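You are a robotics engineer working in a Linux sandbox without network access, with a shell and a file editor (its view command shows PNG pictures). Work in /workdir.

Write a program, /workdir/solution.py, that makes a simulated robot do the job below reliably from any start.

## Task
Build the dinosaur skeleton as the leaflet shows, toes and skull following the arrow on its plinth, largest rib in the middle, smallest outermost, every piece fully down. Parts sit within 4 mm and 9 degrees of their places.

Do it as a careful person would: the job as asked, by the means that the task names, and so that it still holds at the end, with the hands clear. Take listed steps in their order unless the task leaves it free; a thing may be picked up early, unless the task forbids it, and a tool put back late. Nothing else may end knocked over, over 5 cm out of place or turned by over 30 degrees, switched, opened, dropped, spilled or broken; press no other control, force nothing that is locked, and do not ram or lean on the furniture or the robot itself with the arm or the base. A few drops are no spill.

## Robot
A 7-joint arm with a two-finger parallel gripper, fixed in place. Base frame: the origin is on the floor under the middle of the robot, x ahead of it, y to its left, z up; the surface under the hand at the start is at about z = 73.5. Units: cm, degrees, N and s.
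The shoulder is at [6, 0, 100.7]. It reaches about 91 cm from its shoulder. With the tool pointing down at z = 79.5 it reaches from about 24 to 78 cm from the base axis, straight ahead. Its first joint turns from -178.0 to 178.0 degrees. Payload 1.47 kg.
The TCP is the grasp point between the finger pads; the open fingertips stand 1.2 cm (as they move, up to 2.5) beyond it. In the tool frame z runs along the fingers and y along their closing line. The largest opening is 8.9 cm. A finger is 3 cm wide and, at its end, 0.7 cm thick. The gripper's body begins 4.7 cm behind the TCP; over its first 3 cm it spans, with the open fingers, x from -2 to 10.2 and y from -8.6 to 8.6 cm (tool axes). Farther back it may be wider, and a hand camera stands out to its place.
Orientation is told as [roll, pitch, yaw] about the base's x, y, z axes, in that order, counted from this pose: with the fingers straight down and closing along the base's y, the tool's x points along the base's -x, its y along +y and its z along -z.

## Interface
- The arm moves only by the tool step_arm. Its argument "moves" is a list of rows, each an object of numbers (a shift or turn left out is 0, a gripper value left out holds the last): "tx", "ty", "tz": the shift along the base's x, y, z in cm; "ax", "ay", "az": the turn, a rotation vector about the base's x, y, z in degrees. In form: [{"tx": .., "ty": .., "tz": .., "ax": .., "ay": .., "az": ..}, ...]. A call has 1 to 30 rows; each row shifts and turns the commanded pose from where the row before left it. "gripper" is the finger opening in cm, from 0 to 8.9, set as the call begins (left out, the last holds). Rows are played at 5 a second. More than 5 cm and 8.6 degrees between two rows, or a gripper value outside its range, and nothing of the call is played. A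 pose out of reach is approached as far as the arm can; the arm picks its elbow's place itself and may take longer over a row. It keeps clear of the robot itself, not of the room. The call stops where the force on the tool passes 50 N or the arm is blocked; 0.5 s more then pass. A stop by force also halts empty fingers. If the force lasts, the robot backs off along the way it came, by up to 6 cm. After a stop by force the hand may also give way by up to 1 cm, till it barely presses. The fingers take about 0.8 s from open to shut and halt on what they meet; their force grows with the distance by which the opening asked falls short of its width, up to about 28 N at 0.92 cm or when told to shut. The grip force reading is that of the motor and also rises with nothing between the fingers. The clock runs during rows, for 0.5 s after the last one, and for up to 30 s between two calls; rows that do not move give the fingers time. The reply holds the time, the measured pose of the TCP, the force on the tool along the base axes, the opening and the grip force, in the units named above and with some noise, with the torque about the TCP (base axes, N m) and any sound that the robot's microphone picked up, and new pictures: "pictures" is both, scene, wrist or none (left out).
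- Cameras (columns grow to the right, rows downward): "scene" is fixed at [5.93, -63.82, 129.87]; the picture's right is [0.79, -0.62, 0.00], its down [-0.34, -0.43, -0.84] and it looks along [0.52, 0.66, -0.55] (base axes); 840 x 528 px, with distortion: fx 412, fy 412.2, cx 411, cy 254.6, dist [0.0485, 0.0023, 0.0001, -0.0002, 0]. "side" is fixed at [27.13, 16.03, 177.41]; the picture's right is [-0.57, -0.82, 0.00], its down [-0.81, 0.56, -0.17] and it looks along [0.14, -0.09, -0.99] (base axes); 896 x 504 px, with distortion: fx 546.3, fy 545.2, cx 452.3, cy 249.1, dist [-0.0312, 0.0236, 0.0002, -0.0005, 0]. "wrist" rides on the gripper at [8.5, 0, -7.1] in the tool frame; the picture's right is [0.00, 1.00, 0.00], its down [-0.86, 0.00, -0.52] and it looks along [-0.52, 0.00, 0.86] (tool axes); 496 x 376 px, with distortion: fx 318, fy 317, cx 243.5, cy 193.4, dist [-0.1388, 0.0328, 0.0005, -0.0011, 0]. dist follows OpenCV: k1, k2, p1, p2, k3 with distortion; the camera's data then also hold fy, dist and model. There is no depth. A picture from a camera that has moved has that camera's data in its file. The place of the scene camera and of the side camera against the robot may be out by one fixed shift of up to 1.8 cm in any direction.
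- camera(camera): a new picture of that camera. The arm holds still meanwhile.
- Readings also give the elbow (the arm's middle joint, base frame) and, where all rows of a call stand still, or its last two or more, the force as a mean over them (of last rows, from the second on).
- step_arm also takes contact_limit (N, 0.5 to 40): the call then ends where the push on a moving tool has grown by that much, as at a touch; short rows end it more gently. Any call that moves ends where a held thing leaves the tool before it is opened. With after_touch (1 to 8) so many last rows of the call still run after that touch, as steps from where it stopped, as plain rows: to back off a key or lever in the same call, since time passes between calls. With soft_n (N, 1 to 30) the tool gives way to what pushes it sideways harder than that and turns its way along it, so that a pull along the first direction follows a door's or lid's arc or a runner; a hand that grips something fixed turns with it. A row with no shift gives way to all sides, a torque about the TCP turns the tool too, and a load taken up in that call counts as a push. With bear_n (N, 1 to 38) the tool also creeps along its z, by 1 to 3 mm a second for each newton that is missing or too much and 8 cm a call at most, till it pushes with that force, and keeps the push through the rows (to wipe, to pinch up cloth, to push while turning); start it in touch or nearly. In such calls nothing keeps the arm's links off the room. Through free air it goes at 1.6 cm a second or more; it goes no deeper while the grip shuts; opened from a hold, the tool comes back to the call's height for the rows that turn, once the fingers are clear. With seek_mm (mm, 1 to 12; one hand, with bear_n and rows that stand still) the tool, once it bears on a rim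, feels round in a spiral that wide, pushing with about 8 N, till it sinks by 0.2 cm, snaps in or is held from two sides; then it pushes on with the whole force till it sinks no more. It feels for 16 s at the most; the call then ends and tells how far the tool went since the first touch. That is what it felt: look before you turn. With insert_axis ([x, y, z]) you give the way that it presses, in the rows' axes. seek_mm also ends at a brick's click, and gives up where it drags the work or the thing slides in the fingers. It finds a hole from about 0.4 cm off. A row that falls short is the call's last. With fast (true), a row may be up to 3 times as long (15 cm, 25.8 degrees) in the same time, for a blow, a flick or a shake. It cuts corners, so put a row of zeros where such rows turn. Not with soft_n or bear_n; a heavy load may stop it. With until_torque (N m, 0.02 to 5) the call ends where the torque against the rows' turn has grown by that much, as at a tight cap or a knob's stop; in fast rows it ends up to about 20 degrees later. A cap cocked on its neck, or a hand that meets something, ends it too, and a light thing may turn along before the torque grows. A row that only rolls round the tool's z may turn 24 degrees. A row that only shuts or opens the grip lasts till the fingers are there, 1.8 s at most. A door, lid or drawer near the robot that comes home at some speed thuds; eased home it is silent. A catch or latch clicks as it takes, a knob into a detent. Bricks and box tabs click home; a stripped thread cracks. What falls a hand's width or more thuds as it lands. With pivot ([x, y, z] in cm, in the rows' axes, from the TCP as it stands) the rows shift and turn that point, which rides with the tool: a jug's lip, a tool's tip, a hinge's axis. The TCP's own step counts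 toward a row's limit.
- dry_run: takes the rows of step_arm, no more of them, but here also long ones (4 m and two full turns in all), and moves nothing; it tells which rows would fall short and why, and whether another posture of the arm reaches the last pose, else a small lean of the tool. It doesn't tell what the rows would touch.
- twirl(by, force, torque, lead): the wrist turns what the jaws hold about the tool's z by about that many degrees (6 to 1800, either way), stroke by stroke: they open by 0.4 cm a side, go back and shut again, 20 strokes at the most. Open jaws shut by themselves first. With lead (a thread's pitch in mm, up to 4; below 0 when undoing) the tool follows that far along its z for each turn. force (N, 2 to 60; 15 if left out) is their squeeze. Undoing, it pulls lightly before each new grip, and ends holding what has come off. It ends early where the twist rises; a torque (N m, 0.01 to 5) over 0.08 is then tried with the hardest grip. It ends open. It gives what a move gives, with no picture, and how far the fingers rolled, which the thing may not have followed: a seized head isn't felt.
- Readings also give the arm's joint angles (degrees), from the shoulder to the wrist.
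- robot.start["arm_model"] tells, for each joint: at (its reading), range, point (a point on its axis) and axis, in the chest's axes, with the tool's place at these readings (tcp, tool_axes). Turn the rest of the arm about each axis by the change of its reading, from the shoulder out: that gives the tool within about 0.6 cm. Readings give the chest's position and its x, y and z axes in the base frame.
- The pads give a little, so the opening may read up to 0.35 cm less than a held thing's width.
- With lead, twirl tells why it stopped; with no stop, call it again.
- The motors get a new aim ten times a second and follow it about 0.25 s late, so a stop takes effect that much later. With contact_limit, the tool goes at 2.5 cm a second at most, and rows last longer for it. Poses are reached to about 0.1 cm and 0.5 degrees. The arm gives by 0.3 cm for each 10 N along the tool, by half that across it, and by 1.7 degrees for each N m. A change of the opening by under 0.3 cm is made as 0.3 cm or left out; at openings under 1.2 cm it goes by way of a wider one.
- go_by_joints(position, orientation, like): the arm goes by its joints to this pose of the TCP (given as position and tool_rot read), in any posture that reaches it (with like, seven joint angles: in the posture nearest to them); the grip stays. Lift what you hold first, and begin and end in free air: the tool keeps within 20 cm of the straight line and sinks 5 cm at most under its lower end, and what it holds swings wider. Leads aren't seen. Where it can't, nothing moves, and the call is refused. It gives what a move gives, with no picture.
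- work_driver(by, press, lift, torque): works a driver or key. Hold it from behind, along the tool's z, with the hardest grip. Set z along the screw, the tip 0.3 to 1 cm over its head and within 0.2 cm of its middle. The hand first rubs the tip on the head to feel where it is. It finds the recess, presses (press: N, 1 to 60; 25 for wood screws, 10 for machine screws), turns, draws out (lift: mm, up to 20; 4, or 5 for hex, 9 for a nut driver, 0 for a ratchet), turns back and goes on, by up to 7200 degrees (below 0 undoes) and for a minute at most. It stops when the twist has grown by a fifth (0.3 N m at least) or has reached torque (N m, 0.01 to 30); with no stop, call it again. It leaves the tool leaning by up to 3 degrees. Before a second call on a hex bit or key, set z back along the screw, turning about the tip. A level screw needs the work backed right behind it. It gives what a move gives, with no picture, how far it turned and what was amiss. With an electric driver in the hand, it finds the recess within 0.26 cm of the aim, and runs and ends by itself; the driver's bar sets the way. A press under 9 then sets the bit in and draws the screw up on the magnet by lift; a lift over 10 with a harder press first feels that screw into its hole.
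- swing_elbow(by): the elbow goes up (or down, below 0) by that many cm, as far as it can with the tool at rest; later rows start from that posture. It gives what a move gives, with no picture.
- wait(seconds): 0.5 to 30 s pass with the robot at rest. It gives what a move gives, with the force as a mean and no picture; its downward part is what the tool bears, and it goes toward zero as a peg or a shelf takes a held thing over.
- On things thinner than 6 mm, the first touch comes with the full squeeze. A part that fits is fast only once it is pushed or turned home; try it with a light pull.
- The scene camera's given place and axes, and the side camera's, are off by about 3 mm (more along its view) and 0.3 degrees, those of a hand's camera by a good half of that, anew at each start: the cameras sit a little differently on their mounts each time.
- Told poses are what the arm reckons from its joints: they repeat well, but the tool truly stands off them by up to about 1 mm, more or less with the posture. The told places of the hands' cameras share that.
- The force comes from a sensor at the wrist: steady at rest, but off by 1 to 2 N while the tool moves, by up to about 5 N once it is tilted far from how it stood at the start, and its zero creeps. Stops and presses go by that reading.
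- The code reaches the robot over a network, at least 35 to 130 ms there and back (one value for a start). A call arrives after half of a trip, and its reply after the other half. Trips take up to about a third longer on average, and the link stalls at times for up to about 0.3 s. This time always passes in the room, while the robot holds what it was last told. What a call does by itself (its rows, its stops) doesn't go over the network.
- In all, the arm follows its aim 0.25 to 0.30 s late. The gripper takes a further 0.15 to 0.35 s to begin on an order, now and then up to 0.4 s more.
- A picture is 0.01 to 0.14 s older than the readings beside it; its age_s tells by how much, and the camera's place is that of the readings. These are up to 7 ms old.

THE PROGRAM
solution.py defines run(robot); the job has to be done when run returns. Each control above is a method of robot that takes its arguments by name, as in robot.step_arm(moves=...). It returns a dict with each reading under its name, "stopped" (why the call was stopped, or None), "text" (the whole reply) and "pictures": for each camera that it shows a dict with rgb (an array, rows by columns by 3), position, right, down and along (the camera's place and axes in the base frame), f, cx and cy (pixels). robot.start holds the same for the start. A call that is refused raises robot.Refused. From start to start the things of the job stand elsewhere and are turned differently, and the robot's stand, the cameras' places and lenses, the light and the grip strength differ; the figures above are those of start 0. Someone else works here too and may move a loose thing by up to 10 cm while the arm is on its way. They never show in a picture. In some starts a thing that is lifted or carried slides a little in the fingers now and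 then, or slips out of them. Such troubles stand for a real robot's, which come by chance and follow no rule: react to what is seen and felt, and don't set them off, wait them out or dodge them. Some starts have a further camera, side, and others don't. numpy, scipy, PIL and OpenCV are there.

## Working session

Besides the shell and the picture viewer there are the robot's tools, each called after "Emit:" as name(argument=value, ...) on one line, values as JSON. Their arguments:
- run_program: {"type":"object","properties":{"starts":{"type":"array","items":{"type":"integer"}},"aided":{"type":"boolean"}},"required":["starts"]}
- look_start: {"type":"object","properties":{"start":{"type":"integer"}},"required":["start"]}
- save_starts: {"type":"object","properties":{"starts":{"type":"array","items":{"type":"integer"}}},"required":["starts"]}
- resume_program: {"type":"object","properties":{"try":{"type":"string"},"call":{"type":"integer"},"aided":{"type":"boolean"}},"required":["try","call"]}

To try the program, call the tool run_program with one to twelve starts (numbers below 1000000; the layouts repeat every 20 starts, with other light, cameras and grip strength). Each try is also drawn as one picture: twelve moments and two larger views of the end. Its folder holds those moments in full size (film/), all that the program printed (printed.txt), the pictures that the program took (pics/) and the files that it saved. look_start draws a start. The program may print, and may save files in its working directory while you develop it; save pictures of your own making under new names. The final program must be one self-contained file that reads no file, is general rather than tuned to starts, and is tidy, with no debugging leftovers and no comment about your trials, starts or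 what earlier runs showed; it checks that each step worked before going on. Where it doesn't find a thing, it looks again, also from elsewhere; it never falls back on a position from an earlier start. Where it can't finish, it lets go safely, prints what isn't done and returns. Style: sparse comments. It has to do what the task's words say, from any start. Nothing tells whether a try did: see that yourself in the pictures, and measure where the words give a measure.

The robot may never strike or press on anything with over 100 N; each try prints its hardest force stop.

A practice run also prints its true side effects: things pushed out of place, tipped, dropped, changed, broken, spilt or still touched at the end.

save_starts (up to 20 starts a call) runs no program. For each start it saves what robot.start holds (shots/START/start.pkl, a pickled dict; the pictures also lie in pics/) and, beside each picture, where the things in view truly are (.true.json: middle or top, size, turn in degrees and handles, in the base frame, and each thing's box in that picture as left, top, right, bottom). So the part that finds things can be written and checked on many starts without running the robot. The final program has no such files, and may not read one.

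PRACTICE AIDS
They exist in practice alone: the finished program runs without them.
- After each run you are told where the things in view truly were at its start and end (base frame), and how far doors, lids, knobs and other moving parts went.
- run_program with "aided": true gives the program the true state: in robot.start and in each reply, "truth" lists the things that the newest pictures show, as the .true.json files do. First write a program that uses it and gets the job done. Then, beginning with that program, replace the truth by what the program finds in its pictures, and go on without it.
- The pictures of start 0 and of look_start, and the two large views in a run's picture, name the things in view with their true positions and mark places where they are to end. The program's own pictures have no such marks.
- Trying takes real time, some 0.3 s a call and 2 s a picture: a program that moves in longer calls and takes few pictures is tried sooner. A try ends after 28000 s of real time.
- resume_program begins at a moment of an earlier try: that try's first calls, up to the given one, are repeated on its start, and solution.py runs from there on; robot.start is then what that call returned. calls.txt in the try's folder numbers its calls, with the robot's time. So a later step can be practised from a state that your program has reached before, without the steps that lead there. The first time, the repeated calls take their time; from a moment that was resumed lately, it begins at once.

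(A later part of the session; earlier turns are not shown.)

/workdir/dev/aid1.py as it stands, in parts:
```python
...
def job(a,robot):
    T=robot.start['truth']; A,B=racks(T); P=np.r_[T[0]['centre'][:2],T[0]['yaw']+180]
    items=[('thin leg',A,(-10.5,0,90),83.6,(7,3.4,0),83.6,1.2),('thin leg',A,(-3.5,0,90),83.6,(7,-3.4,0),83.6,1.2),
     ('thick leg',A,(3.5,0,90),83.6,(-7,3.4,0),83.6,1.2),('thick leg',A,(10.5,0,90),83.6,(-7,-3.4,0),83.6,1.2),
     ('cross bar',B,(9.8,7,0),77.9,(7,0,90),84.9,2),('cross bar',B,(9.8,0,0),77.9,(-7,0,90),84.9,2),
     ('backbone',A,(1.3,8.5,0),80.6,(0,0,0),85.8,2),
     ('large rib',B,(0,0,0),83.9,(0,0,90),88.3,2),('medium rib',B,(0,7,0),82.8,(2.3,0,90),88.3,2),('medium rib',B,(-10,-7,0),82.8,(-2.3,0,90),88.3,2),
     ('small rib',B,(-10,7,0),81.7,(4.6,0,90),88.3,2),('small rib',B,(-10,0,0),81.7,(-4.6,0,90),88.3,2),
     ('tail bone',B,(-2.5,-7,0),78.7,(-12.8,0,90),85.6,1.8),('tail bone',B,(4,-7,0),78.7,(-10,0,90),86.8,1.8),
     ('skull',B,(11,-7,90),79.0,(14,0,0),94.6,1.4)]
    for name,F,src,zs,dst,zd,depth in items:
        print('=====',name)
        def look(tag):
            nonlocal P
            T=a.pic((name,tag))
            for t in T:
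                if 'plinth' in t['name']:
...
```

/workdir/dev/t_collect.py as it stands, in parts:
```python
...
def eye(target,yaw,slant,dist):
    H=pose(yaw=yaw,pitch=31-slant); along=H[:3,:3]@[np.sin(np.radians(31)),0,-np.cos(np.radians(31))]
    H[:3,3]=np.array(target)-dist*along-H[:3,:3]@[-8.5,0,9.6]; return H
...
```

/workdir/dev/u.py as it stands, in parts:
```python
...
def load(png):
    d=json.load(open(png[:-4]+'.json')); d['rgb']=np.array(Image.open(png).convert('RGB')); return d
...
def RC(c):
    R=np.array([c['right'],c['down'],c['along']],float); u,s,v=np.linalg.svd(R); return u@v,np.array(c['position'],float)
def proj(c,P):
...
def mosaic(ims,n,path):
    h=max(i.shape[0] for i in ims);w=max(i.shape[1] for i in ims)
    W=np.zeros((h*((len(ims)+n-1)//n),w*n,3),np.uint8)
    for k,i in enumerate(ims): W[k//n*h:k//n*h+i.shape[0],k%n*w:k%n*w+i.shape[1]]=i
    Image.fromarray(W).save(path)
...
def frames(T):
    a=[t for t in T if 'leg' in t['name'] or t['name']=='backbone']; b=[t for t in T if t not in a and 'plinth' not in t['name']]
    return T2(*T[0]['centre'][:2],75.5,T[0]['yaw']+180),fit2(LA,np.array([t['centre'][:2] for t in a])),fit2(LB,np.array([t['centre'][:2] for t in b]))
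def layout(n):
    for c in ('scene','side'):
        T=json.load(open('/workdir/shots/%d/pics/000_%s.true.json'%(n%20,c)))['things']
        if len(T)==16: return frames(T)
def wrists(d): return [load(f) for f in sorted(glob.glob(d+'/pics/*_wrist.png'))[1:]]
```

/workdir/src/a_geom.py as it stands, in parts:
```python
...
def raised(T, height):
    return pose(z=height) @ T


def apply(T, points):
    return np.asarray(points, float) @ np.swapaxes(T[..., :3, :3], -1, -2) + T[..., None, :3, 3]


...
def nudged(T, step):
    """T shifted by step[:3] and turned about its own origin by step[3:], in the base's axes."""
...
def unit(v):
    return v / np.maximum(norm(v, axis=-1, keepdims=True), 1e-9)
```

View /workdir/pics/v1.png

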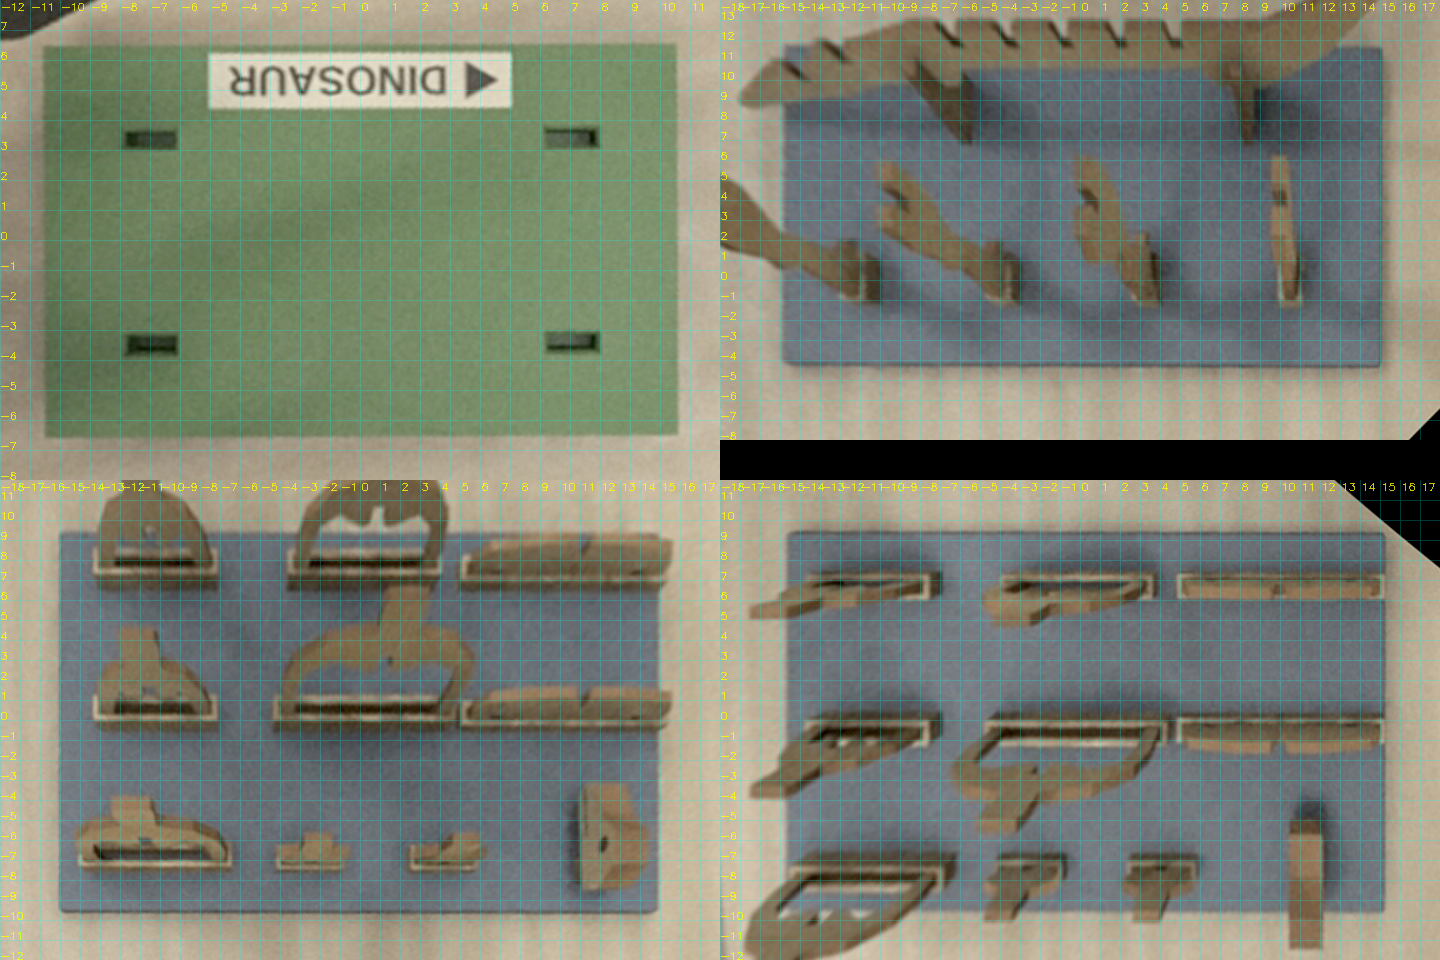

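```bash
cd /workdir && cat > src/b_kit.py <<'E'
# ---------------------------------------------------------------- the kit

TABLE, MAT, GREEN, PAPER, WOOD, HIDDEN = range(6)


class Prism:
    """An outline in the x-z plane, with a thickness along y."""
    CELL, RIM = 0.05, 2.0

    def __init__(self, outline, thickness=0.5, colour=WOOD):
        outline = np.array(outline, float)
        if cv2.contourArea(outline.astype(np.float32), True) < 0:
            outline = outline[::-1]
        self.outline, self.half, self.colour = outline, thickness / 2, colour
        self.low, self.high = outline.min(0) - self.RIM, outline.max(0) + self.RIM
        inside = np.zeros(np.ceil((self.high - self.low) / self.CELL).astype(int)[::-1] + 1, np.uint8)
        cv2.fillPoly(inside, [np.round((outline - self.low) / self.CELL).astype(np.int32)], 1)
        self.field = self.CELL * (cv2.distanceTransform(1 - inside, cv2.DIST_L2, 5) + inside
                                  - cv2.distanceTransform(inside, cv2.DIST_L2, 5))
        self.middle = np.insert(np.argwhere(inside).mean(0)[::-1] * self.CELL + self.low, 1, 0)

        across = np.array([0.0, 1, 0])
        corners = np.insert(outline, 1, 0, axis=1)
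        sides = np.roll(corners, -1, 0) - corners
        outward = unit(np.cross(across, sides))
        ring, rim, edges = [], [], []
        for corner, side, out, before in zip(corners, sides, outward, np.roll(outward, 1, 0)):
            ring += [corner + t * side for t in np.arange(0, 0.999, 1 / np.ceil(norm(side) / 3))]
            count = round(norm(side) / 0.35)
            for t in (np.arange(count) + 0.5) / max(count, 1):
                rim.append((corner + t * side, out))
                edges += [(rim[-1][0] + s * self.half * across, unit(side), out, s * across) for s in (-1, 1)]
            if before @ side < 0:
                edges += [(corner + t * self.half * across, across, out, before) for t in (-0.4, 0, 0.4)]
        self.rings = np.array([np.array(ring) + s * self.half * across for s in (-1, 1)])
        self.rim, self.rim_normals = np.swapaxes(rim, 0, 1)
        self.edges = np.swapaxes(edges, 0, 1)

    def distance(self, points):
        flat = points[..., ::2]
        near = np.clip(flat, self.low, self.high)
        cell = ((near - self.low) / self.CELL + 0.5).astype(int)
        a = self.field[cell[..., 1], cell[..., 0]] + norm(flat - near, axis=-1)
        b = abs(points[..., 1]) - self.half
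        return np.hypot(np.maximum(a, 0), np.maximum(b, 0)) + np.minimum(np.maximum(a, b), 0)


def mirrored(half):
    return half + [(-x, z) for x, z in half[::-1]]


def notch(x, mouth, floor):
    """A slot, as met when going anticlockwise round an outline."""
    w = 0.28 if mouth > floor else -0.28
    return [(x + w, mouth), (x + w, floor), (x - w, floor), (x - w, mouth)]


def block(length, width, bottom, top, colour=WOOD):
    return Prism(mirrored([(length / 2, bottom), (length / 2, top)]), width, colour)


def leg(front, back):
    return Prism([(0.79, 0), (0.79, 1.2)] + front + notch(0, 9, 8) + back + [(-0.79, 1.2), (-0.79, 0)])


def rib(w, length):
    half = [(0.28, 0), (0.28, -1), (0.72, -1), (w / 2, -0.4), (w - 1, -1), (w - 0.7, -2.15), (w - 0.7, -length),
            (w - 0.2, -length), (w, -2.15), (w - 0.3, -0.6), (0.62 * w, 0.8), (0.7, 1.4), (0.7, 3.2)]
    return Prism(np.add(mirrored(half), (0, length)))


SHAPES = {
    'thin leg': leg([(1.7, 1.2), (1.4, 1.8), (0.6, 2.2), (0.4, 4.4), (0.2, 5.4), (1.2, 7.2), (1.1, 9)],
                    [(-1.1, 9), (-1.3, 7.4), (-1.0, 5.6), (-1.2, 5.0), (-0.7, 4.2), (-1.1, 1.2)]),
    'thick leg': leg([(2.1, 1.2), (1.7, 1.9), (0.4, 2.4), (0.2, 4.0), (1.5, 5.8), (1.9, 7.6), (1.3, 9)],
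                     [(-1.3, 9), (-2.0, 7.8), (-1.2, 6.2), (-0.4, 5.4), (-1.2, 4.0), (-1.2, 1.2)]),
    'cross bar': Prism(mirrored([(1.4, 0.5), (2.2, 0)] + notch(3.4, 0, 1)
                                + [(4.6, 0), (4.7, 1.4), (4.2, 2.2), (1.6, 2.6), (0.28, 2.6), (0.28, 1.6)])),
    'backbone': Prism([(-5.2, -2.2), (5.2, -2.2), (6, -3.4)] + notch(7, -3.4, -2.4)
                      + [(8, -3.4), (10.8, -1.4), (13, 1.8), (14.5, 6), (14.1, 6), (14.1, 7.4), (12.9, 7.4),
                         (12.9, 6), (12.5, 6), (11.8, 3.4), (10.4, 1.2), (8.2, 0)]
                      + [point for x in (4.6, 2.3, 0, -2.3, -4.6) for point in notch(x, 0, -1)]
                      + [(-6, 0), (-9.2, -1.1)] + notch(-10, -1.1, -2) + [(-10.8, -1.1), (-12, -2.3)]
                      + notch(-12.8, -2.3, -3.2) + [(-13.6, -2.3), (-17.5, -4.8), (-17.2, -5.2), (-13.6, -4.3),
                                                    (-11.8, -4.2), (-9.2, -3.2), (-8, -3.4)]
                      + notch(-7, -3.4, -2.4) + [(-6, -3.4)]),
    'large rib': rib(4.1, 5.6),
    'medium rib': rib(3.4, 4.5),
    'small rib': rib(2.7, 3.4),
    'tail bone': Prism(mirrored([(0.28, 0.9), (0.28, 0), (1.3, 0), (1.3, 0.7), (1.7, 1.6), (0.7, 2.1), (0.6, 3.6)])),
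    'skull': Prism([(-1.3, 0), (3.25, 0), (3.7, 0.4), (3.5, 1.2), (1.9, 1.55), (0.7, 2.6), (-0.7, 2.5), (-1.5, 1.2)], 1.5),
}


class Thing:
    """A rigid thing made of prisms; it goes along with whatever it rests on."""

    def __init__(self, name, solids):
        self.name, self.solids = name, solids
        self.base, self.local = None, None

    @property
    def pose(self):
        return self.local if self.base is None else self.base.pose @ self.local

    @property
    def known(self):
        return self.local is not None and (self.base is None or self.base.known)

    def put(self, T, base=None):
        self.base, self.local = base, T if base is None else inv(base.pose) @ T

    def placed_solids(self):
        T = self.pose
        return [(prism, T @ local) for prism, local in self.solids]


class Seat:
    """Where a piece sits when fully down, and how deep the joint is."""

    def __init__(self, base, local, depth):
        self.base, self.local, self.depth = base, local, depth

    @property
    def pose(self):
        return self.base.pose @ self.local


class Piece(Thing):
    def __init__(self, name, socket, seat, hold):
        super().__init__(name, [(SHAPES[name], pose())])
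        self.shape, self.socket, self.seat = SHAPES[name], socket, seat
        self.base, self.local = socket.base, socket.local
        self.hold = pose(hold[0], 0, hold[1])
        self.turns = [pose(), pose(yaw=180)] if name.split()[-1] in ('bar', 'rib', 'bone') else [pose()]


def make_kit():
    """The plinth, the two racks, the leaflet, and the pieces in the leaflet's order."""
    plinth = Thing('plinth', [(block(21, 13, 0, 2, GREEN), pose()), (block(10.1, 1.85, 2, 2.02, PAPER), pose(y=5.35))])
    legs = Thing('leg rack', [(block(30, 16, 0, 0.8, MAT), pose())])
    ribs = Thing('rib rack', [(block(30, 19, 0, 0.8, MAT), pose())])
    leaflet = Thing('leaflet', [(Prism([(0, 0), (16, 0), (15, 27)], 42, PAPER), pose())])
    post = Prism(mirrored([(1.5, -5.8), (1.5, -1.4), (0.28, -1.4), (0.28, -2.4)]))
    pieces = []
    # name, rack, place there, socket length and depth, place on the plinth, joint depth, fingertips on the piece
    for name, rack, start, (length, depth), end, joint, hold in [
        ('thin leg', legs, (-10.5, -3.5, 0.8, 90), (2.3, 1.2), (7, 3.4, 0.8), 1.2, (0, 4.6)),
        ('thin leg', legs, (-3.5, -3.5, 0.8, 90), (2.3, 1.2), (7, -3.4, 0.8), 1.2, (0, 4.6)),
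        ('thick leg', legs, (3.5, -3.5, 0.8, 90), (2.3, 1.2), (-7, 3.4, 0.8), 1.2, (0, 4.6)),
        ('thick leg', legs, (10.5, -3.5, 0.8, 90), (2.3, 1.2), (-7, -3.4, 0.8), 1.2, (0, 4.6)),
        ('cross bar', ribs, (9.8, 7, 0.8), (10, 0.7), (7, 0, 7.8, 90), 2, (0, 0.9)),
        ('cross bar', ribs, (9.8, 0, 0.8), (10, 0.7), (-7, 0, 7.8, 90), 2, (0, 0.9)),
        ('backbone', legs, (1.3, 5, 6.6), (0, 2), (0, 0, 11.8), 2, (0.8, -3.6)),
        ('large rib', ribs, (0, 0, 0.8), (8.5, 1), (0, 0, 5.2, 90), 2, (0, 6.2)),
        ('medium rib', ribs, (0, 7, 0.8), (7.1, 1), (2.3, 0, 6.3, 90), 2, (0, 5.1)),
        ('medium rib', ribs, (-10, -7, 0.8), (7.1, 1), (-2.3, 0, 6.3, 90), 2, (0, 5.1)),
        ('small rib', ribs, (-10, 7, 0.8), (5.7, 1), (4.6, 0, 7.4, 90), 2, (0, 4.0)),
        ('small rib', ribs, (-10, 0, 0.8), (5.7, 1), (-4.6, 0, 7.4, 90), 2, (0, 4.0)),
        ('tail bone', ribs, (-2.5, -7, 0.8), (3.3, 0.7), (-12.8, 0, 7.7, 90), 1.8, (0, 1.4)),
        ('tail bone', ribs, (4, -7, 0.8), (3.3, 0.7), (-10, 0, 8.9, 90), 1.8, (0, 1.4)),
        ('skull', ribs, (11, -7.5, 2.23, 90, 4), (0, 1.4), (13.5, 0, 17.8), 1.4, (0.6, -0.5)),
    ]:
        if name == 'backbone':
            rack.solids += [(post, pose(*start) @ pose(x, yaw=90)) for x in (-7, 7)]
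        elif name == 'skull':
            rack.solids.append((block(1.2, 0.5, -1.43, depth), pose(*start[:4])))
        else:
            rack.solids.append((block(length, 1.16, 0, depth), pose(*start)))
        pieces.append(Piece(name, Seat(rack, pose(*start), depth), Seat(plinth, pose(*end), joint), hold))
    return plinth, [legs, ribs], leaflet, pieces


def finger_rise(opening):
    return np.interp(opening, [2, 4, 6, 7.5, 8.9], [0, 0.1, 0.4, 0.75, 1.25])


def finger_boxes(opening):
    """Lowest and highest corners, in the hand frame, of boxes round the fingers and their links."""
    y, z = opening / 2, finger_rise(opening)
    outer = min(y + 5, 8.6)
    one = np.array([[(-1.6, y, z), (1.6, y + 0.7, z + 1.5)],
                    [(-1.6, y, z + 1.0), (1.6, y + 1.3, z + 4.2)],
                    [(-1.6, y, z + 3.6), (1.6, y + 1.9, z + 5.6)],
                    [(-1.5, y + 0.8, z + 4.7), (1.5, y + 3.2, z + 7.2)],
                    [(-1.5, outer - 3, z + 6), (1.5, outer, z + 9.5)]])
    return np.concatenate([one, np.sort(one * [1, -1, 1], axis=1)])


PALM_BOXES = np.array([[(-2.9, -5.3, 7), (2.9, 5.3, 13)], [(-4, -5.3, 9), (4, 5.3, 26)],
                       [(2.4, -1.8, 10.2), (6, 1.8, 14.8)], [(-10.8, -2.3, 8.6), (-6.6, 2.3, 13)],
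                       [(-9, -2, 11.5), (-3, 2, 17)], [(-11, -11, 19), (11, 11, 41)]])


def hand_balls(opening):
    """Centres and radii of balls that fill the fingers, the palm, the camera and the wrist."""
    balls = []
    for low, high in np.concatenate([finger_boxes(opening), PALM_BOXES]):
        r = (high - low).min() / 2
        axes = [np.linspace(a + r, b - r, 1 + int(np.ceil((b - a - 2.01 * r) / (1.2 * r)))) for a, b in zip(low, high)]
        balls.append(np.stack(np.meshgrid(*axes, [r]), -1).reshape(-1, 4))
    return np.concatenate(balls)


E
cat > src/c_vision.py <<'E'
# ---------------------------------------------------------------- pictures

def sample(image, pixels, outside=0, blend=cv2.INTER_LINEAR):
    grid = np.float32(pixels).reshape(len(pixels), -1, 2)
    return cv2.remap(image, grid, None, blend, borderValue=outside).reshape(pixels.shape[:-1])


def fill(image, polygon, value):
    cv2.fillPoly(image, [np.round(np.clip(polygon, -2e4, 2e4) * 8).astype(np.int32)], value, shift=3)


class View:
    """An undistorted wrist picture; mount is the shared correction of the camera's place."""
    PAD = 20

    def __init__(self, picture, hand, opening, mount):
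        axes = Rotation.from_matrix(np.transpose([picture[k] for k in ('right', 'down', 'along')]))
        self.told = pose(*picture['position'])
        self.told[:3, :3] = axes.as_matrix()
        self.hand, self.opening, self.mount = hand, opening, mount
        self.focal = np.array([picture['f'], picture.get('fy', picture['f'])])
        self.centre = np.array([picture['cx'], picture['cy']]) + self.PAD
        lens, ideal = (np.array([[self.focal[0], 0, c[0]], [0, self.focal[1], c[1]], [0, 0, 1]])
                       for c in (self.centre - self.PAD, self.centre))
        raw = np.float32(picture['rgb'])
        height, width = raw.shape[:2]
        u, v = cv2.initUndistortRectifyMap(lens, np.array(picture.get('dist', [0] * 5), float), None, ideal,
                                           (width + 2 * self.PAD, height + 2 * self.PAD), cv2.CV_32FC1)
        self.rgb = cv2.remap(cv2.GaussianBlur(raw, (0, 0), 0.6), u, v, cv2.INTER_LINEAR, borderMode=cv2.BORDER_REPLICATE)
        red, green, blue = cv2.split(np.log(self.rgb + 4))
        self.warmth, self.greenness, self.light = red - blue, green - red, (red + green + blue) / 3
        self.blocked = np.uint8((u < 1) | (v < 1) | (u > width - 2) | (v > height - 2))
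        for box in finger_boxes(opening) + [[-0.2], [0.2]]:
            corners = self.project(apply(hand, np.stack(np.meshgrid(*box.T), -1).reshape(-1, 3)))
            fill(self.blocked, cv2.convexHull(np.float32(corners)), 1)

    @property
    def camera(self):
        return self.told @ self.mount

    def project(self, points, camera=None):
        camera = self.camera if camera is None else camera
        local = (points - camera[:3, 3]) @ camera[:3, :3]
        return local[..., :2] / np.maximum(local[..., 2:], 0.3) * self.focal + self.centre

    def rays(self, pixels):
        return unit(np.c_[(pixels - self.centre) / self.focal, np.ones(len(pixels))] @ self.camera[:3, :3].T)

    def draw(self, solids):
        """The colour that each pixel should have."""
        image = np.zeros(self.blocked.shape, np.uint8)
        for prism, T in sorted(solids, key=lambda solid: solid[0].colour):
            rings = self.project(apply(T, prism.rings))
            if (rings.max((0, 1)) < 0).any() or (rings.min((0, 1)) > image.shape[::-1]).any():
                continue
            walls = np.concatenate([rings, np.roll(rings, 1, 1)[::-1]]).swapaxes(0, 1)
            for polygon in [*rings, *walls]:
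                fill(image, polygon, prism.colour)
        image[self.blocked > 0] = HIDDEN
        return image

    def match(self, prism, T, drawing, reach):
        """Points of the prism's visible outline, their normals in the picture, and the edges found there."""
        points, along, first, second = prism.edges
        sight = apply(inv(T), self.camera[:3, 3]) - points
        keep = ((sight * first).sum(1) > 0) != ((sight * second).sum(1) > 0)
        points, along, outward = points[keep], along[keep], (first + second)[keep]
        pixels = self.project(apply(T, points))
        normals = unit(self.project(apply(T, points + 0.01 * along)) - pixels)[:, ::-1] * [1, -1]
        normals *= np.sign(((self.project(apply(T, points + 0.01 * outward)) - pixels) * normals).sum(1))[:, None]
        around = sample(drawing, pixels[:, None] + normals[:, None] * [[-2], [2], [4]], HIDDEN, cv2.INTER_NEAREST)
        keep = (around[:, 0] == prism.colour) & (around[:, 1:].max(1) < prism.colour)
        if not keep.any():
            return np.zeros((0, 8))
        points, pixels, normals = points[keep], pixels[keep], normals[keep]
        steps = np.arange(-reach - 2, reach + 2.1, 0.5)
        track = pixels[:, None] + normals[:, None] * steps[:, None]
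        channel, sign = {WOOD: (self.warmth, 1), MAT: (self.warmth, -1), GREEN: (self.greenness, 1),
                         PAPER: (self.light, 1)}[prism.colour]
        profile = sign * sample(channel, track)
        fall = (profile[:, :-6] + profile[:, 1:-5] - profile[:, 5:-1] - profile[:, 6:]) / 2
        covered = sample(self.blocked, track, 1, cv2.INTER_NEAREST)
        fall[(covered[:, :-6] | covered[:, 6:]) > 0] = 0
        before, here, after, steps = fall[:, :-2], fall[:, 1:-1], fall[:, 2:], steps[4:-4]
        merit = np.minimum(here, 0.3 + 0.2 * here) * (here >= np.maximum(before, after)) / (1 + (steps / reach) ** 2)
        best = np.arange(len(points)), merit.argmax(1)
        shift = steps[best[1]] + np.clip(0.25 * (after - before)[best]
                                         / np.maximum((2 * here - before - after)[best], 1e-6), -0.25, 0.25)
        weight = np.clip((merit[best] - 0.07) / 0.15, 0, 1)
        return np.c_[apply(T, points), normals, pixels + normals * shift[:, None], weight]


def fit(views, thing, things, slack, reaches=(12, 6, 3, 3), mount_slack=(0, 0)):
    """Moves thing, with what rests on it, onto the edges seen. slack is how far it may shift along and
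    turn about its own axes. Returns the share of each colour's outline that was found."""
    start, mount = thing.pose, views[0].mount.copy()
    scale = np.r_[slack, np.repeat(mount_slack, 3)]
    basis = np.diag(scale)[scale > 0]
    x = np.zeros(len(basis))

    def poses(x):
        return np.array([start, mount]) @ nudged(np.eye(4), (x @ basis).reshape(2, 6))

    def misses(x, matches):
        T, M = poses(x)
        return np.concatenate([((view.project(apply(T, m[:, :3]), view.told @ M) - m[:, 5:7]) * m[:, 3:5]).sum(1)
                               for view, m in zip(views, matches)])

    for reach in reaches:
        scene = [solid for other in things if other.known for solid in other.placed_solids()]
        moving = [solid for other in things if thing in (other, other.base) for solid in other.placed_solids()]
        matches, colours = [], []
        for view in views:
            drawing = view.draw(scene)
            found = [view.match(prism, T, drawing, reach) for prism, T in moving]
            colours += [prism.colour for (prism, _), m in zip(moving, found) for _ in m]
            matches.append(np.concatenate(found))
            matches[-1][:, :3] = apply(inv(thing.pose), matches[-1][:, :3])
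        strength = np.concatenate(matches)[:, 7]
        for _ in range(5):
            miss = misses(x, matches)
            J = np.array([misses(x + 1e-3 * e, matches) - miss for e in np.eye(len(x))]) / 1e-3
            weight = strength / (1 + (4 * miss / reach) ** 2) ** 2
            x -= np.linalg.solve(J * weight @ J.T + np.eye(len(x)), J * weight @ miss + x)
        T, views[0].mount[:] = poses(x)
        thing.put(T, thing.base)
    good, colours = (strength > 0.2) & (abs(misses(x, matches)) < 1.5), np.array(colours)
    return {colour: good[colours == colour].mean() for colour in set(colours.tolist())}


E
cat > dev/w.py <<'E'
import sys,subprocess,time; sys.path[:0]=['/workdir/dev','/workdir']
from u import *
exec(''.join(open(f).read() for f in sorted(glob.glob('/workdir/src/*.py'))))
def dbg(*a): print(*[round(float(x),2) if isinstance(x,(float,np.floating)) else x for x in a])
def p6(T): return np.r_[T[:3,3],Rotation.from_matrix(T[:3,:3]).as_euler('xyz',degrees=True)[::-1]]
_s=pickle.load(open('/workdir/shots/0/start.pkl','rb')); _c=_s['pictures']['wrist']
def camT(c):
    R,C=RC(c);T=np.eye(4);T[:3,:3]=R.T;T[:3,3]=C;return T
CAM=inv(pose(*_s['position'])@pose(z=-2.5))@camT(_c)
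def mkview(c,g,mount): return View(c,camT(c)@inv(CAM),g,mount)
def overlay(v,things,k=1,box=None):
    im=cv2.resize((255*(v.rgb/255)**.7).astype(np.uint8),None,fx=k,fy=k,interpolation=cv2.INTER_CUBIC)
    sol=[s for t in things if t.known for s in t.placed_solids()]; d=v.draw(sol)
    b=cv2.resize(v.blocked,None,fx=k,fy=k,interpolation=cv2.INTER_NEAREST); im[cv2.Canny(b*255,50,100)>0]=(255,255,0)
    for p,T in sol:
        m=v.match(p,T,d,3); px=v.project(m[:,:3]); e=abs(((px-m[:,5:7])*m[:,3:5]).sum(1))
        for q,ok in zip(px,(e<1.5)&(m[:,7]>.2)): cv2.circle(im,tuple(np.round((q+.5)*k-.5).astype(int).tolist()),int(k>1),(0,255,255) if ok else (255,0,0),-1)
    return im if box is None else im[int(box[1]*k):int(box[3]*k),int(box[0]*k):int(box[2]*k)]
def rs(s): return {k:round(float(v),2) for k,v in s.items()}
E
cat > dev/v1.py <<'E'
exec(open('dev/w.py').read())
print(p6(CAM),CAM)
out={}
for d in sorted(glob.glob('runs/011_*')):
    n=int(d.split('start')[1]); P,A,B=layout(n); mount=np.eye(4)
    V=[mkview(c,8.9,mount) for c in wrists(d)]
    pl,racks,lf,pcs=make_kit(); th=[pl]+racks+pcs
    tr=[raised(P,-2),A@pose(0,3.5,-.8),raised(B,-.8)]
    for t,T in zip(th,tr): t.put(T)
    t0=time.time()
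    s=fit(V[6:12],pl,th,[1,1,1,.01,.01,5],mount_slack=(.2,.2))
    print(n,rs(s),'mount',p6(mount),'pl',p6(inv(tr[0])@pl.pose)[:4],round(time.time()-t0,2))
    for k,vv in((1,V[4:6]),(2,V[12:14])):
        s=fit(vv,th[k],th,[1,1,1,.01,.01,5]); print('    ',rs(s),p6(inv(tr[k])@th[k].pose)[:4])
    out[n]=(mount,[t.pose for t in th[:3]])
    if n==105: mosaic([overlay(V[i],th,1.5) for i in (4,7,12,13)],2,'pics/v1.png')
pickle.dump(out,open('dev/fit011.pkl','wb'))
E
python3 dev/v1.py
```

```text
[ -8.51   -0.09    9.51   89.969   0.034 148.885] [[ 0.001  0.856  0.517 -8.51 ]
 [ 1.    -0.    -0.001 -0.09 ]
 [-0.001  0.517 -0.856  9.51 ]
 [ 0.     0.     0.     1.   ]]
100 {2: 0.97, 3: 1.0} mount [ 0.055  0.018 -0.325 -0.274  0.053 -0.032] pl [ 0.11   0.101 -0.029 -0.312] 0.14
     {1: 0.04, 4: 0.92} [-0.156  0.02  -0.029  0.11 ]
     {1: 0.9, 4: 0.93} [-0.078 -0.068 -0.     0.239]
101 {2: 0.95, 3: 1.0} mount [-0.041 -0.068 -0.24   0.071  0.115 -0.206] pl [-0.104  0.068 -0.024  0.313] 0.14
     {1: 0.05, 4: 0.92} [ 0.041  0.138 -0.039 -0.304]
     {1: 0.9, 4: 0.94} [ 0.03   0.158  0.036 -0.223]
104 {2: 0.99, 3: 1.0} mount [-0.095 -0.2   -0.283 -0.093  0.148 -0.228] pl [-0.028  0.011 -0.105 -0.013] 0.14
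     {1: 0.04, 4: 0.93} [-0.099 -0.019 -0.112  0.226]
     {1: 0.97, 4: 0.94} [-0.044  0.013 -0.042  0.248]
105 {2: 0.91, 3: 1.0} mount [-0.209 -0.049 -0.01  -0.046  0.188 -0.094] pl [-0.008  0.094 -0.014  0.308] 0.14
     {1: 0.04, 4: 0.91} [ 0.109 -0.046 -0.068 -0.159]
     {1: 0.91, 4: 0.91} [ 0.029 -0.083  0.109  0.039]
107 {2: 1.0, 3: 1.0} mount [ 0.073 -0.126 -0.455  0.007  0.097 -0.041] pl [-0.016 -0.067  0.074  0.202] 0.15
     {1: 0.04, 4: 0.92} [ 0.002 -0.021  0.046 -0.033]
     {1: 0.94, 4: 0.92} [-0.016 -0.025  0.118  0.08 ]
109 {2: 0.99, 3: 1.0} mount [ 0.154 -0.11   0.094  0.03   0.044 -0.3  ] pl [-0.063  0.041 -0.05   0.438] 0.15
     {1: 0.04, 4: 0.95} [-0.051  0.004  0.003 -0.056]
     {1: 0.97, 4: 0.95} [-0.062 -0.036  0.037  0.213]
112 {2: 0.97, 3: 0.99} mount [ 0.173  0.05  -0.315  0.059  0.003 -0.067] pl [-0.1    0.004  0.101  0.377] 0.14
     {1: 0.04, 4: 0.85} [-0.06   0.098  0.075 -0.104]
     {1: 0.79, 4: 0.9} [-0.059  0.038  0.12   0.002]
113 {2: 0.94, 3: 1.0} mount [-0.015  0.067  0.058  0.002 -0.264 -0.197] pl [ 0.08  -0.016 -0.074 -0.026] 0.14
     {1: 0.04, 4: 0.89} [-0.037  0.077 -0.161  0.049]
     {1: 0.94, 4: 0.9} [-0.039  0.062 -0.165  0.011]
117 {2: 0.81, 3: 1.0} mount [-0.026  0.112  0.09   0.023  0.352  0.03 ] pl [ 0.088  0.041 -0.053 -0.047] 0.14
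     {1: 0.03, 4: 0.87} [-0.033 -0.123 -0.006  0.028]
     {1: 0.72, 4: 0.91} [-0.061 -0.119  0.065  0.207]
119 {2: 0.99, 3: 1.0} mount [ 0.143 -0.097 -0.536 -0.084  0.297  0.054] pl [-0.111 -0.108 -0.08   0.728] 0.14
     {1: 0.04, 4: 0.91} [ 0.052  0.102 -0.088  0.114]
     {1: 0.9, 4: 0.9} [0.078 0.086 0.003 0.4  ]
```

View /workdir/pics/v1.png

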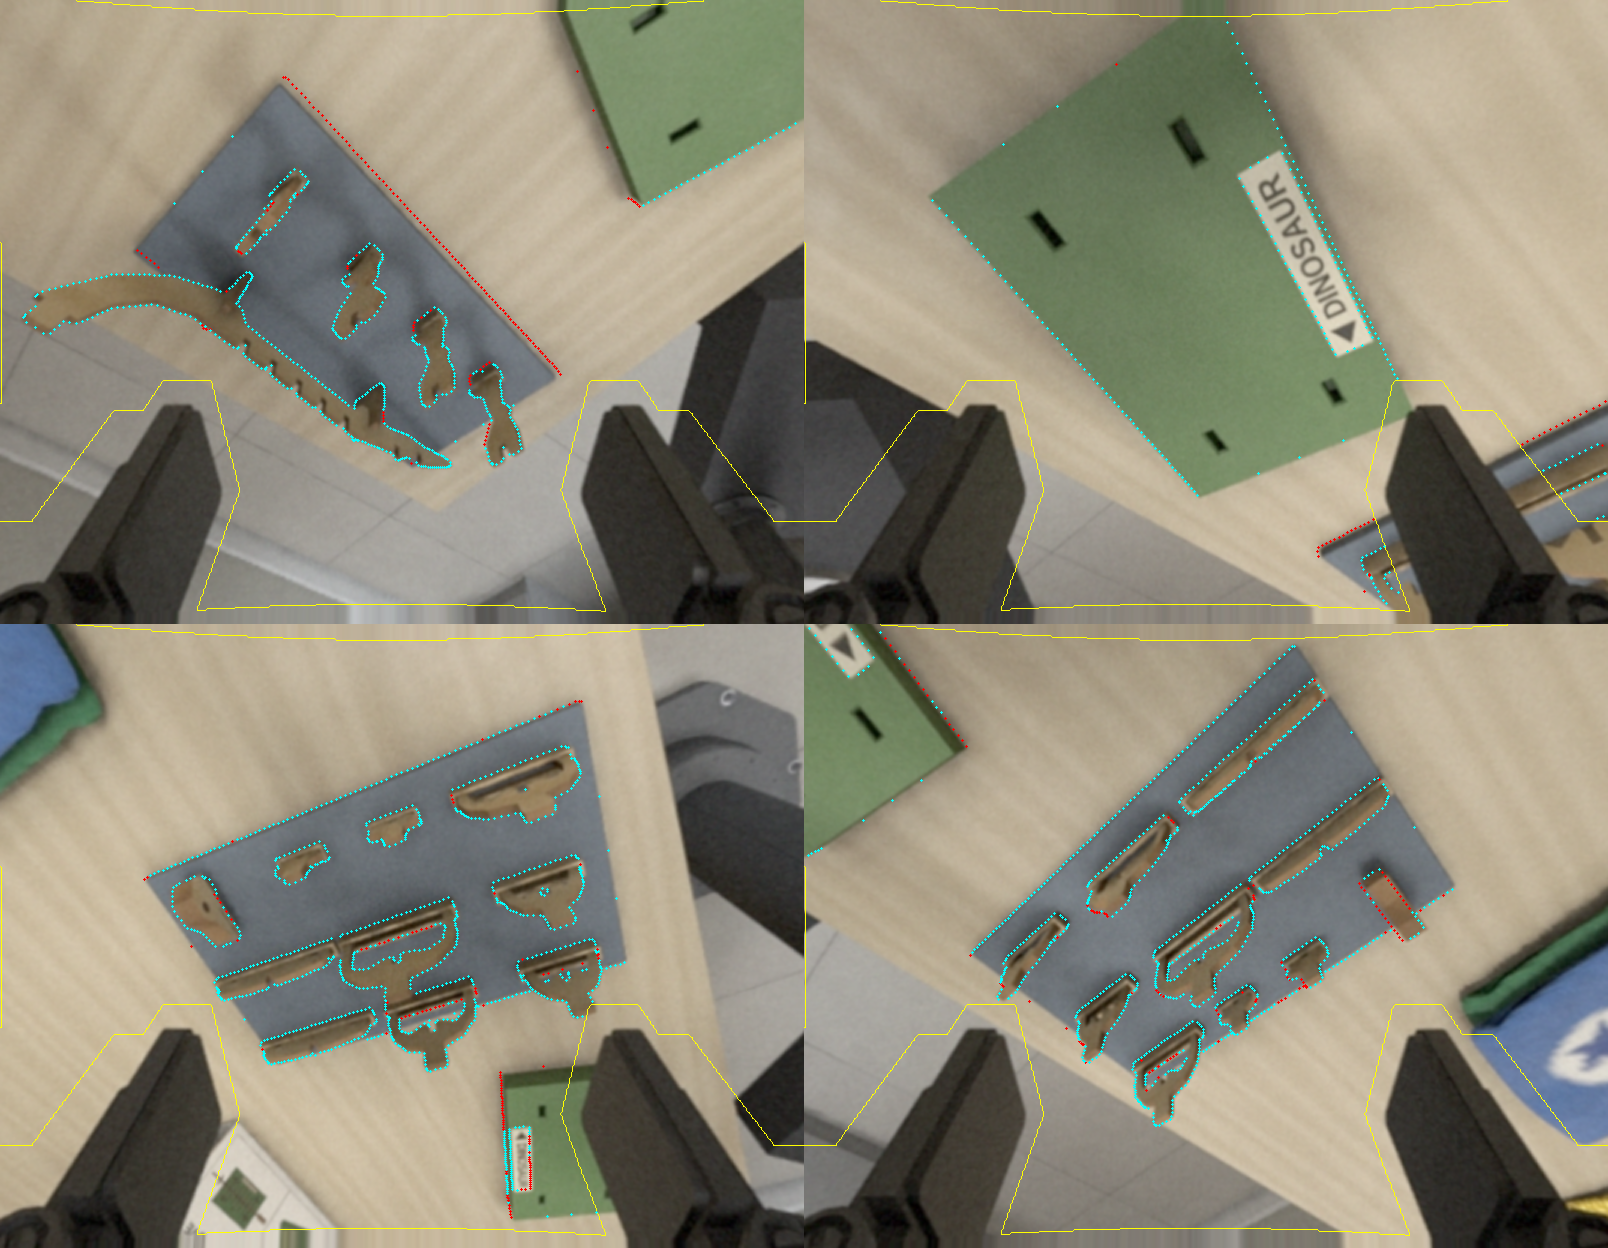

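```bash
cd /workdir && python3 - <<'E'
import re
p='src/b_kit.py'; s=open(p).read()
old=s[s.index("        ring, rim, edges = [], [], []"):s.index("        self.rim, self.rim_normals")]
new='''        rim, edges = [], []
        for corner, side, out, before in zip(corners, sides, outward, np.roll(outward, 1, 0)):
            for t in spread(norm(side)):
                rim.append((corner + t * side, out))
                edges += [(rim[-1][0] + s * self.half * across, unit(side), out, s * across) for s in (-1, 1)]
            if before @ side < 0:
                edges += [(corner + (t - 0.5) * thickness * across, across, out, before)
                          for t in spread(thickness + 0.4)]
        self.rings = np.array([corners + s * self.half * across for s in (-1, 1)])
'''
s=s.replace(old,new).replace('''class Prism:''','''def spread(length):
    count = round(length / 0.35)
    return (np.arange(count) + 0.5) / max(count, 1)


class Prism:''')
open(p,'w').write(s)
p='src/c_vision.py'; s=open(p).read()
old=s[s.index("            rings = self.project(apply(T, prism.rings))"):s.index("        image[self.blocked > 0]")]
new='''            rings = apply(T, prism.rings)
            walls = np.concatenate([rings, np.roll(rings, 1, 1)[::-1]]).swapaxes(0, 1)
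            for polygon in [*rings, *walls]:
                depth = (polygon - camera[:3, 3]) @ camera[:3, 2] - 1
                if depth.max() > 0:
                    fill(image, self.project(polygon if depth.min() > 0 else clipped(polygon, depth), camera), prism.colour)
'''
s=s.replace(old,new).replace("        image = np.zeros(self.blocked.shape, np.uint8)\n","        image, camera = np.zeros(self.blocked.shape, np.uint8), self.camera\n")
s=s.replace('''class View:''','''def clipped(polygon, depth):
    """The part of a polygon where depth is positive."""
    kept = []
    for p, q, a, b in zip(np.roll(polygon, 1, 0), polygon, np.roll(depth, 1), depth):
        if (a > 0) != (b > 0):
            kept.append(p + (q - p) * a / (a - b))
        if b > 0:
            kept.append(q)
    return np.array(kept)


class View:''')
open(p,'w').write(s)
E
sed -i 's/block(30, 16, 0, 0.8, MAT)/block(30, 15.5, 0, 0.8, MAT)/' src/b_kit.py
python3 dev/v1.py | grep mount; cat > dev/v2.py <<'E'
exec(open('dev/w.py').read())
F=pickle.load(open('dev/fit011.pkl','rb'))
acc={};col={}
for d in sorted(glob.glob('runs/011_*')):
    n=int(d.split('start')[1]); mount,tr=F[n]
    V=[mkview(c,8.9,mount) for c in wrists(d)]
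    pl,racks,lf,pcs=make_kit(); th=[pl]+racks+pcs
    for t,T in zip(th,tr): t.put(T)
    for k,vv in((0,V[6:12]),(1,V[4:6]),(2,V[12:14])):
      for v in vv:
        dr=v.draw([s for t in th for s in t.placed_solids()])
        for i,t in enumerate(th):
          if th[k] in (t,t.base):
            for j,(p,T) in enumerate(t.placed_solids()):
                m=v.match(p,T,dr,5)
                if not len(m): continue
                px=v.project(m[:,:3]); e=((m[:,5:7]-px)*m[:,3:5]).sum(1); L=apply(inv(T),m[:,:3])
                lo,hi=p.rings.min((0,1)),p.rings.max((0,1)); f=(L-lo)/(hi-lo)
                J=np.stack([((v.project(m[:,:3]+.01*T[:3,a])-px)*m[:,3:5]).sum(1)/.01 for a in range(3)],1)
                acc.setdefault((i,t.name,j),[]).append(np.c_[J*(1-f),J*f,e,m[:,7]])
for k,a in acc.items():
    a=np.concatenate(a); x=np.zeros(6)
    for it in range(8):
        r=a[:,6]-a[:,:6]@x; w=a[:,7]/(1+(r/(2 if it<4 else .8))**2)**2
        x=np.linalg.solve(a[:,:6].T*w@a[:,:6]+np.eye(6)*30,a[:,:6].T*w@a[:,6])
    print(k,len(a),'lo',x[:3].round(2),'hi',x[3:].round(2),'mad',np.median(abs(r)).round(2))
E
python3 dev/v2.py
```

```text
100 {2: 0.92, 3: 1.0} mount [ 0.045 -0.032 -0.27  -0.21   0.077 -0.143] pl [ 0.119  0.099 -0.037 -0.37 ] 0.33
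101 {2: 0.97, 3: 1.0} mount [-0.034 -0.043 -0.242 -0.057  0.107 -0.181] pl [-0.109  0.064  0.017  0.442] 0.33
104 {2: 0.99, 3: 1.0} mount [-0.082 -0.178 -0.263 -0.055  0.117 -0.177] pl [-0.03   0.009 -0.107 -0.051] 0.33
105 {2: 0.92, 3: 1.0} mount [-0.152 -0.1    0.112 -0.229  0.061 -0.169] pl [-0.005  0.089 -0.075  0.455] 0.32
107 {2: 0.98, 3: 1.0} mount [ 0.044 -0.133 -0.429  0.048  0.152 -0.05 ] pl [-0.023 -0.068  0.071  0.164] 0.31
109 {2: 0.99, 3: 1.0} mount [ 0.144 -0.091  0.122 -0.032  0.069 -0.261] pl [-0.066  0.039 -0.051  0.514] 0.3
112 {2: 0.9, 3: 1.0} mount [ 0.109  0.006 -0.235  0.186  0.13  -0.14 ] pl [-0.076 -0.001  0.063  0.292] 0.3
113 {2: 0.92, 3: 1.0} mount [-0.068  0.03   0.12   0.062 -0.138 -0.261] pl [ 0.077 -0.02  -0.1   -0.051] 0.31
117 {2: 0.85, 3: 1.0} mount [0.05  0.113 0.172 0.093 0.184 0.064] pl [ 0.082  0.039 -0.106 -0.148] 0.32
119 {2: 0.98, 3: 1.0} mount [ 0.126 -0.108 -0.465  0.099  0.322  0.035] pl [-0.11  -0.114 -0.095  0.532] 0.32
(0, 'plinth', 0) 11059 lo [-0.02  0.    0.34] hi [ 0.02  0.02 -0.02] mad 0.2
(0, 'plinth', 1) 4200 lo [-0.01 -0.02  0.02] hi [ 0.01 -0.   -0.01] mad 0.14
(1, 'leg rack', 0) 4021 lo [0.04 0.32 0.25] hi [-0.06  0.62 -0.05] mad 0.33
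(1, 'leg rack', 1) 430 lo [-0.01  0.04  0.22] hi [-0.07 -0.08  0.07] mad 0.4
(1, 'leg rack', 2) 444 lo [0.   0.1  0.04] hi [-0.09  0.04  0.05] mad 0.31
(1, 'leg rack', 3) 403 lo [0.02 0.03 0.08] hi [-0.14 -0.04  0.18] mad 0.32
(1, 'leg rack', 4) 411 lo [-0.05  0.03  0.16] hi [-0.05 -0.    0.21] mad 0.49
(1, 'leg rack', 5) 712 lo [0.07 0.03 0.17] hi [ 0.07 -0.03 -0.22] mad 0.45
(1, 'leg rack', 6) 680 lo [ 0.2  -0.03 -0.15] hi [-0.04 -0.06 -0.07] mad 0.67
(3, 'thin leg', 0) 1165 lo [-0.03  0.08  0.05] hi [-0.08 -0.02  0.12] mad 0.27
(4, 'thin leg', 0) 1117 lo [-0.04  0.06  0.03] hi [-0.04 -0.04  0.15] mad 0.32
(5, 'thick leg', 0) 1158 lo [-0.04  0.02  0.01] hi [-0.01 -0.04  0.09] mad 0.29
(6, 'thick leg', 0) 1101 lo [-0.02 -0.04 -0.02] hi [-0.03 -0.03  0.06] mad 0.37
(9, 'backbone', 0) 4544 lo [-0.08  0.03 -0.01] hi [ 0.04 -0.01  0.01] mad 0.25
(2, 'rib rack', 0) 4350 lo [0.02 0.06 0.26] hi [-0.01 -0.05 -0.18] mad 0.21
(2, 'rib rack', 1) 1075 lo [0.01 0.   0.14] hi [-0.1   0.06  0.2 ] mad 0.26
(2, 'rib rack', 2) 778 lo [ 0.09 -0.03  0.12] hi [-0.09  0.02  0.08] mad 0.15
(2, 'rib rack', 3) 1045 lo [-0.15  0.14 -0.17] hi [ 0.13 -0.12 -0.4 ] mad 0.29
(2, 'rib rack', 4) 782 lo [-0.05  0.04  0.09] hi [ 0.15  0.07 -0.4 ] mad 0.25
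(2, 'rib rack', 5) 792 lo [-0.12 -0.01  0.07] hi [ 0.05 -0.08 -0.37] mad 0.28
(2, 'rib rack', 6) 672 lo [-0.1   0.07  0.04] hi [0.01 0.05 0.09] mad 0.33
(2, 'rib rack', 7) 617 lo [-0.06 -0.01  0.15] hi [ 0.05 -0.01  0.25] mad 0.32
(2, 'rib rack', 8) 422 lo [-0.02 -0.04  0.02] hi [-0.03 -0.08  0.22] mad 0.28
(2, 'rib rack', 9) 424 lo [ 0.03 -0.04  0.03] hi [ 0.   -0.07  0.12] mad 0.3
(2, 'rib rack', 10) 66 lo [-0.05 -0.    0.05] hi [ 0.02  0.01 -0.  ] mad 0.45
(7, 'cross bar', 0) 659 lo [ 0.04 -0.02 -0.23] hi [ 0.06  0.05 -0.05] mad 0.21
(8, 'cross bar', 0) 752 lo [ 0.05 -0.03 -0.09] hi [ 0.03  0.02 -0.03] mad 0.17
(10, 'large rib', 0) 1645 lo [ 0.01  0.02 -0.08] hi [ 0.01 -0.03  0.02] mad 0.21
(11, 'medium rib', 0) 1223 lo [0.03 0.05 0.03] hi [-0.02  0.   -0.04] mad 0.23
(12, 'medium rib', 0) 1159 lo [-0.04  0.01 -0.05] hi [-0.04 -0.06 -0.02] mad 0.31
(13, 'small rib', 0) 866 lo [-0.04  0.07  0.02] hi [-0.02 -0.01 -0.01] mad 0.28
(14, 'small rib', 0) 883 lo [-0.06  0.04 -0.1 ] hi [-0.02 -0.02  0.  ] mad 0.27
(15, 'tail bone', 0) 450 lo [ 0.01 -0.01  0.05] hi [-0.02 -0.03 -0.06] mad 0.27
(16, 'tail bone', 0) 442 lo [ 0.1  -0.02 -0.01] hi [-0.01 -0.02 -0.05] mad 0.22
(17, 'skull', 0) 908 lo [ 0.02 -0.07 -0.22] hi [-0.1  -0.1  -0.01] mad 0.46
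```

```bash
cd /workdir && python3 - <<'E'
p='src/b_kit.py'; s=open(p).read()
s=s.replace('15.5, 0, 0.8','16, 0.25, 0.75').replace('30, 19, 0, 0.8','30, 19, 0.25, 0.75').replace(', -3.5, 0.8, 90)',', -4, 0.8, 90)').replace('(1.3, 5, 6.6)','(1.3, 4.5, 6.6)')
s=s.replace('(2.3, 1.2)','(2.25, 1.2)').replace('(10, 0.7)','(9.85, 0.8)').replace('(8.5, 1)','(8.7, 0.6)').replace('(7.1, 1)','(7.3, 0.6)').replace('(5.7, 1)','(5.8, 1.2)').replace('(3.3, 0.7)','(3.3, 0.8)')
open(p,'w').write(s)
E
sed -i 's/pose(0,3.5,-.8)/pose(0,4,-.8)/' dev/v1.py; cp dev/v1.py dev/cal1.py; cp dev/v2.py dev/dims.py; python3 dev/cal1.py >/dev/null
cat > dev/v2.py <<'E'
exec(open('dev/w.py').read())
F=pickle.load(open('dev/fit011.pkl','rb'))
np.set_printoptions(precision=0)
for n in (104,105,117):
    mount,tr=F[n]; V=[mkview(c,8.9,mount) for c in wrists('runs/011_start%d'%n)]
    pl,racks,lf,pcs=make_kit(); th=[pl]+racks+pcs
    for t,T in zip(th,tr): t.put(T)
    for name,sel in (('bottom',lambda z:z<.1),('top',lambda z:z>1.9)):
        pr=[]
        for v in V[6:12]:
            p,T=pl.placed_solids()[0]; m=v.match(p,T,v.draw(pl.placed_solids()),3); m=m[sel(apply(inv(T),m[:,:3])[:,2])]
            if not len(m): continue
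            tk=v.project(m[:,:3])[:,None]+m[:,None,3:5]*np.arange(-6,7)[:,None]
            pr.append(np.stack([sample(v.rgb[...,c].copy(),tk) for c in range(3)],1))
        if pr: print(n,name); print(np.concatenate(pr).mean(0))
E
python3 dev/v2.py
```

```text
104 bottom
[[ 58.  57.  57.  56.  56.  60.  73.  87.  97. 102. 106. 110. 114.]
 [ 71.  69.  68.  67.  64.  64.  72.  82.  88.  92.  95.  99. 102.]
 [ 44.  43.  42.  42.  42.  44.  55.  67.  75.  79.  82.  85.  88.]]
104 top
[[ 94.  94.  92.  89.  87.  92. 107. 128. 143. 148. 150. 152. 153.]
 [113. 113. 112. 109. 106. 106. 113. 126. 133. 134. 135. 136. 137.]
 [ 79.  79.  77.  74.  72.  74.  85. 101. 112. 115. 116. 117. 118.]]
105 bottom
[[ 62.  50.  44.  43.  48.  63.  82.  96. 101. 105. 109. 113. 116.]
 [ 75.  61.  52.  49.  51.  62.  78.  87.  91.  94.  97. 101. 104.]
 [ 46.  35.  28.  27.  31.  44.  60.  71.  74.  77.  79.  82.  85.]]
105 top
[[ 92.  91.  89.  86.  84.  88. 102. 120. 133. 139. 141. 143. 144.]
 [109. 109. 107. 105. 102. 101. 108. 118. 125. 127. 127. 128. 130.]
 [ 73.  73.  71.  68.  66.  67.  77.  90. 100. 103. 104. 104. 106.]]
117 bottom
[[ 53.  44.  38.  37.  43.  55.  71.  83.  89.  93.  97. 101. 104.]
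 [ 63.  52.  44.  40.  43.  52.  64.  73.  78.  81.  84.  87.  90.]
 [ 37.  28.  22.  20.  24.  34.  47.  56.  61.  63.  66.  68.  70.]]
117 top
[[ 78.  78.  77.  74.  74.  77.  88. 103. 115. 121. 124. 126. 127.]
 [ 91.  91.  89.  87.  85.  86.  91.  99. 105. 108. 109. 110. 111.]
 [ 58.  57.  56.  54.  53.  54.  61.  71.  79.  83.  84.  85.  86.]]
```

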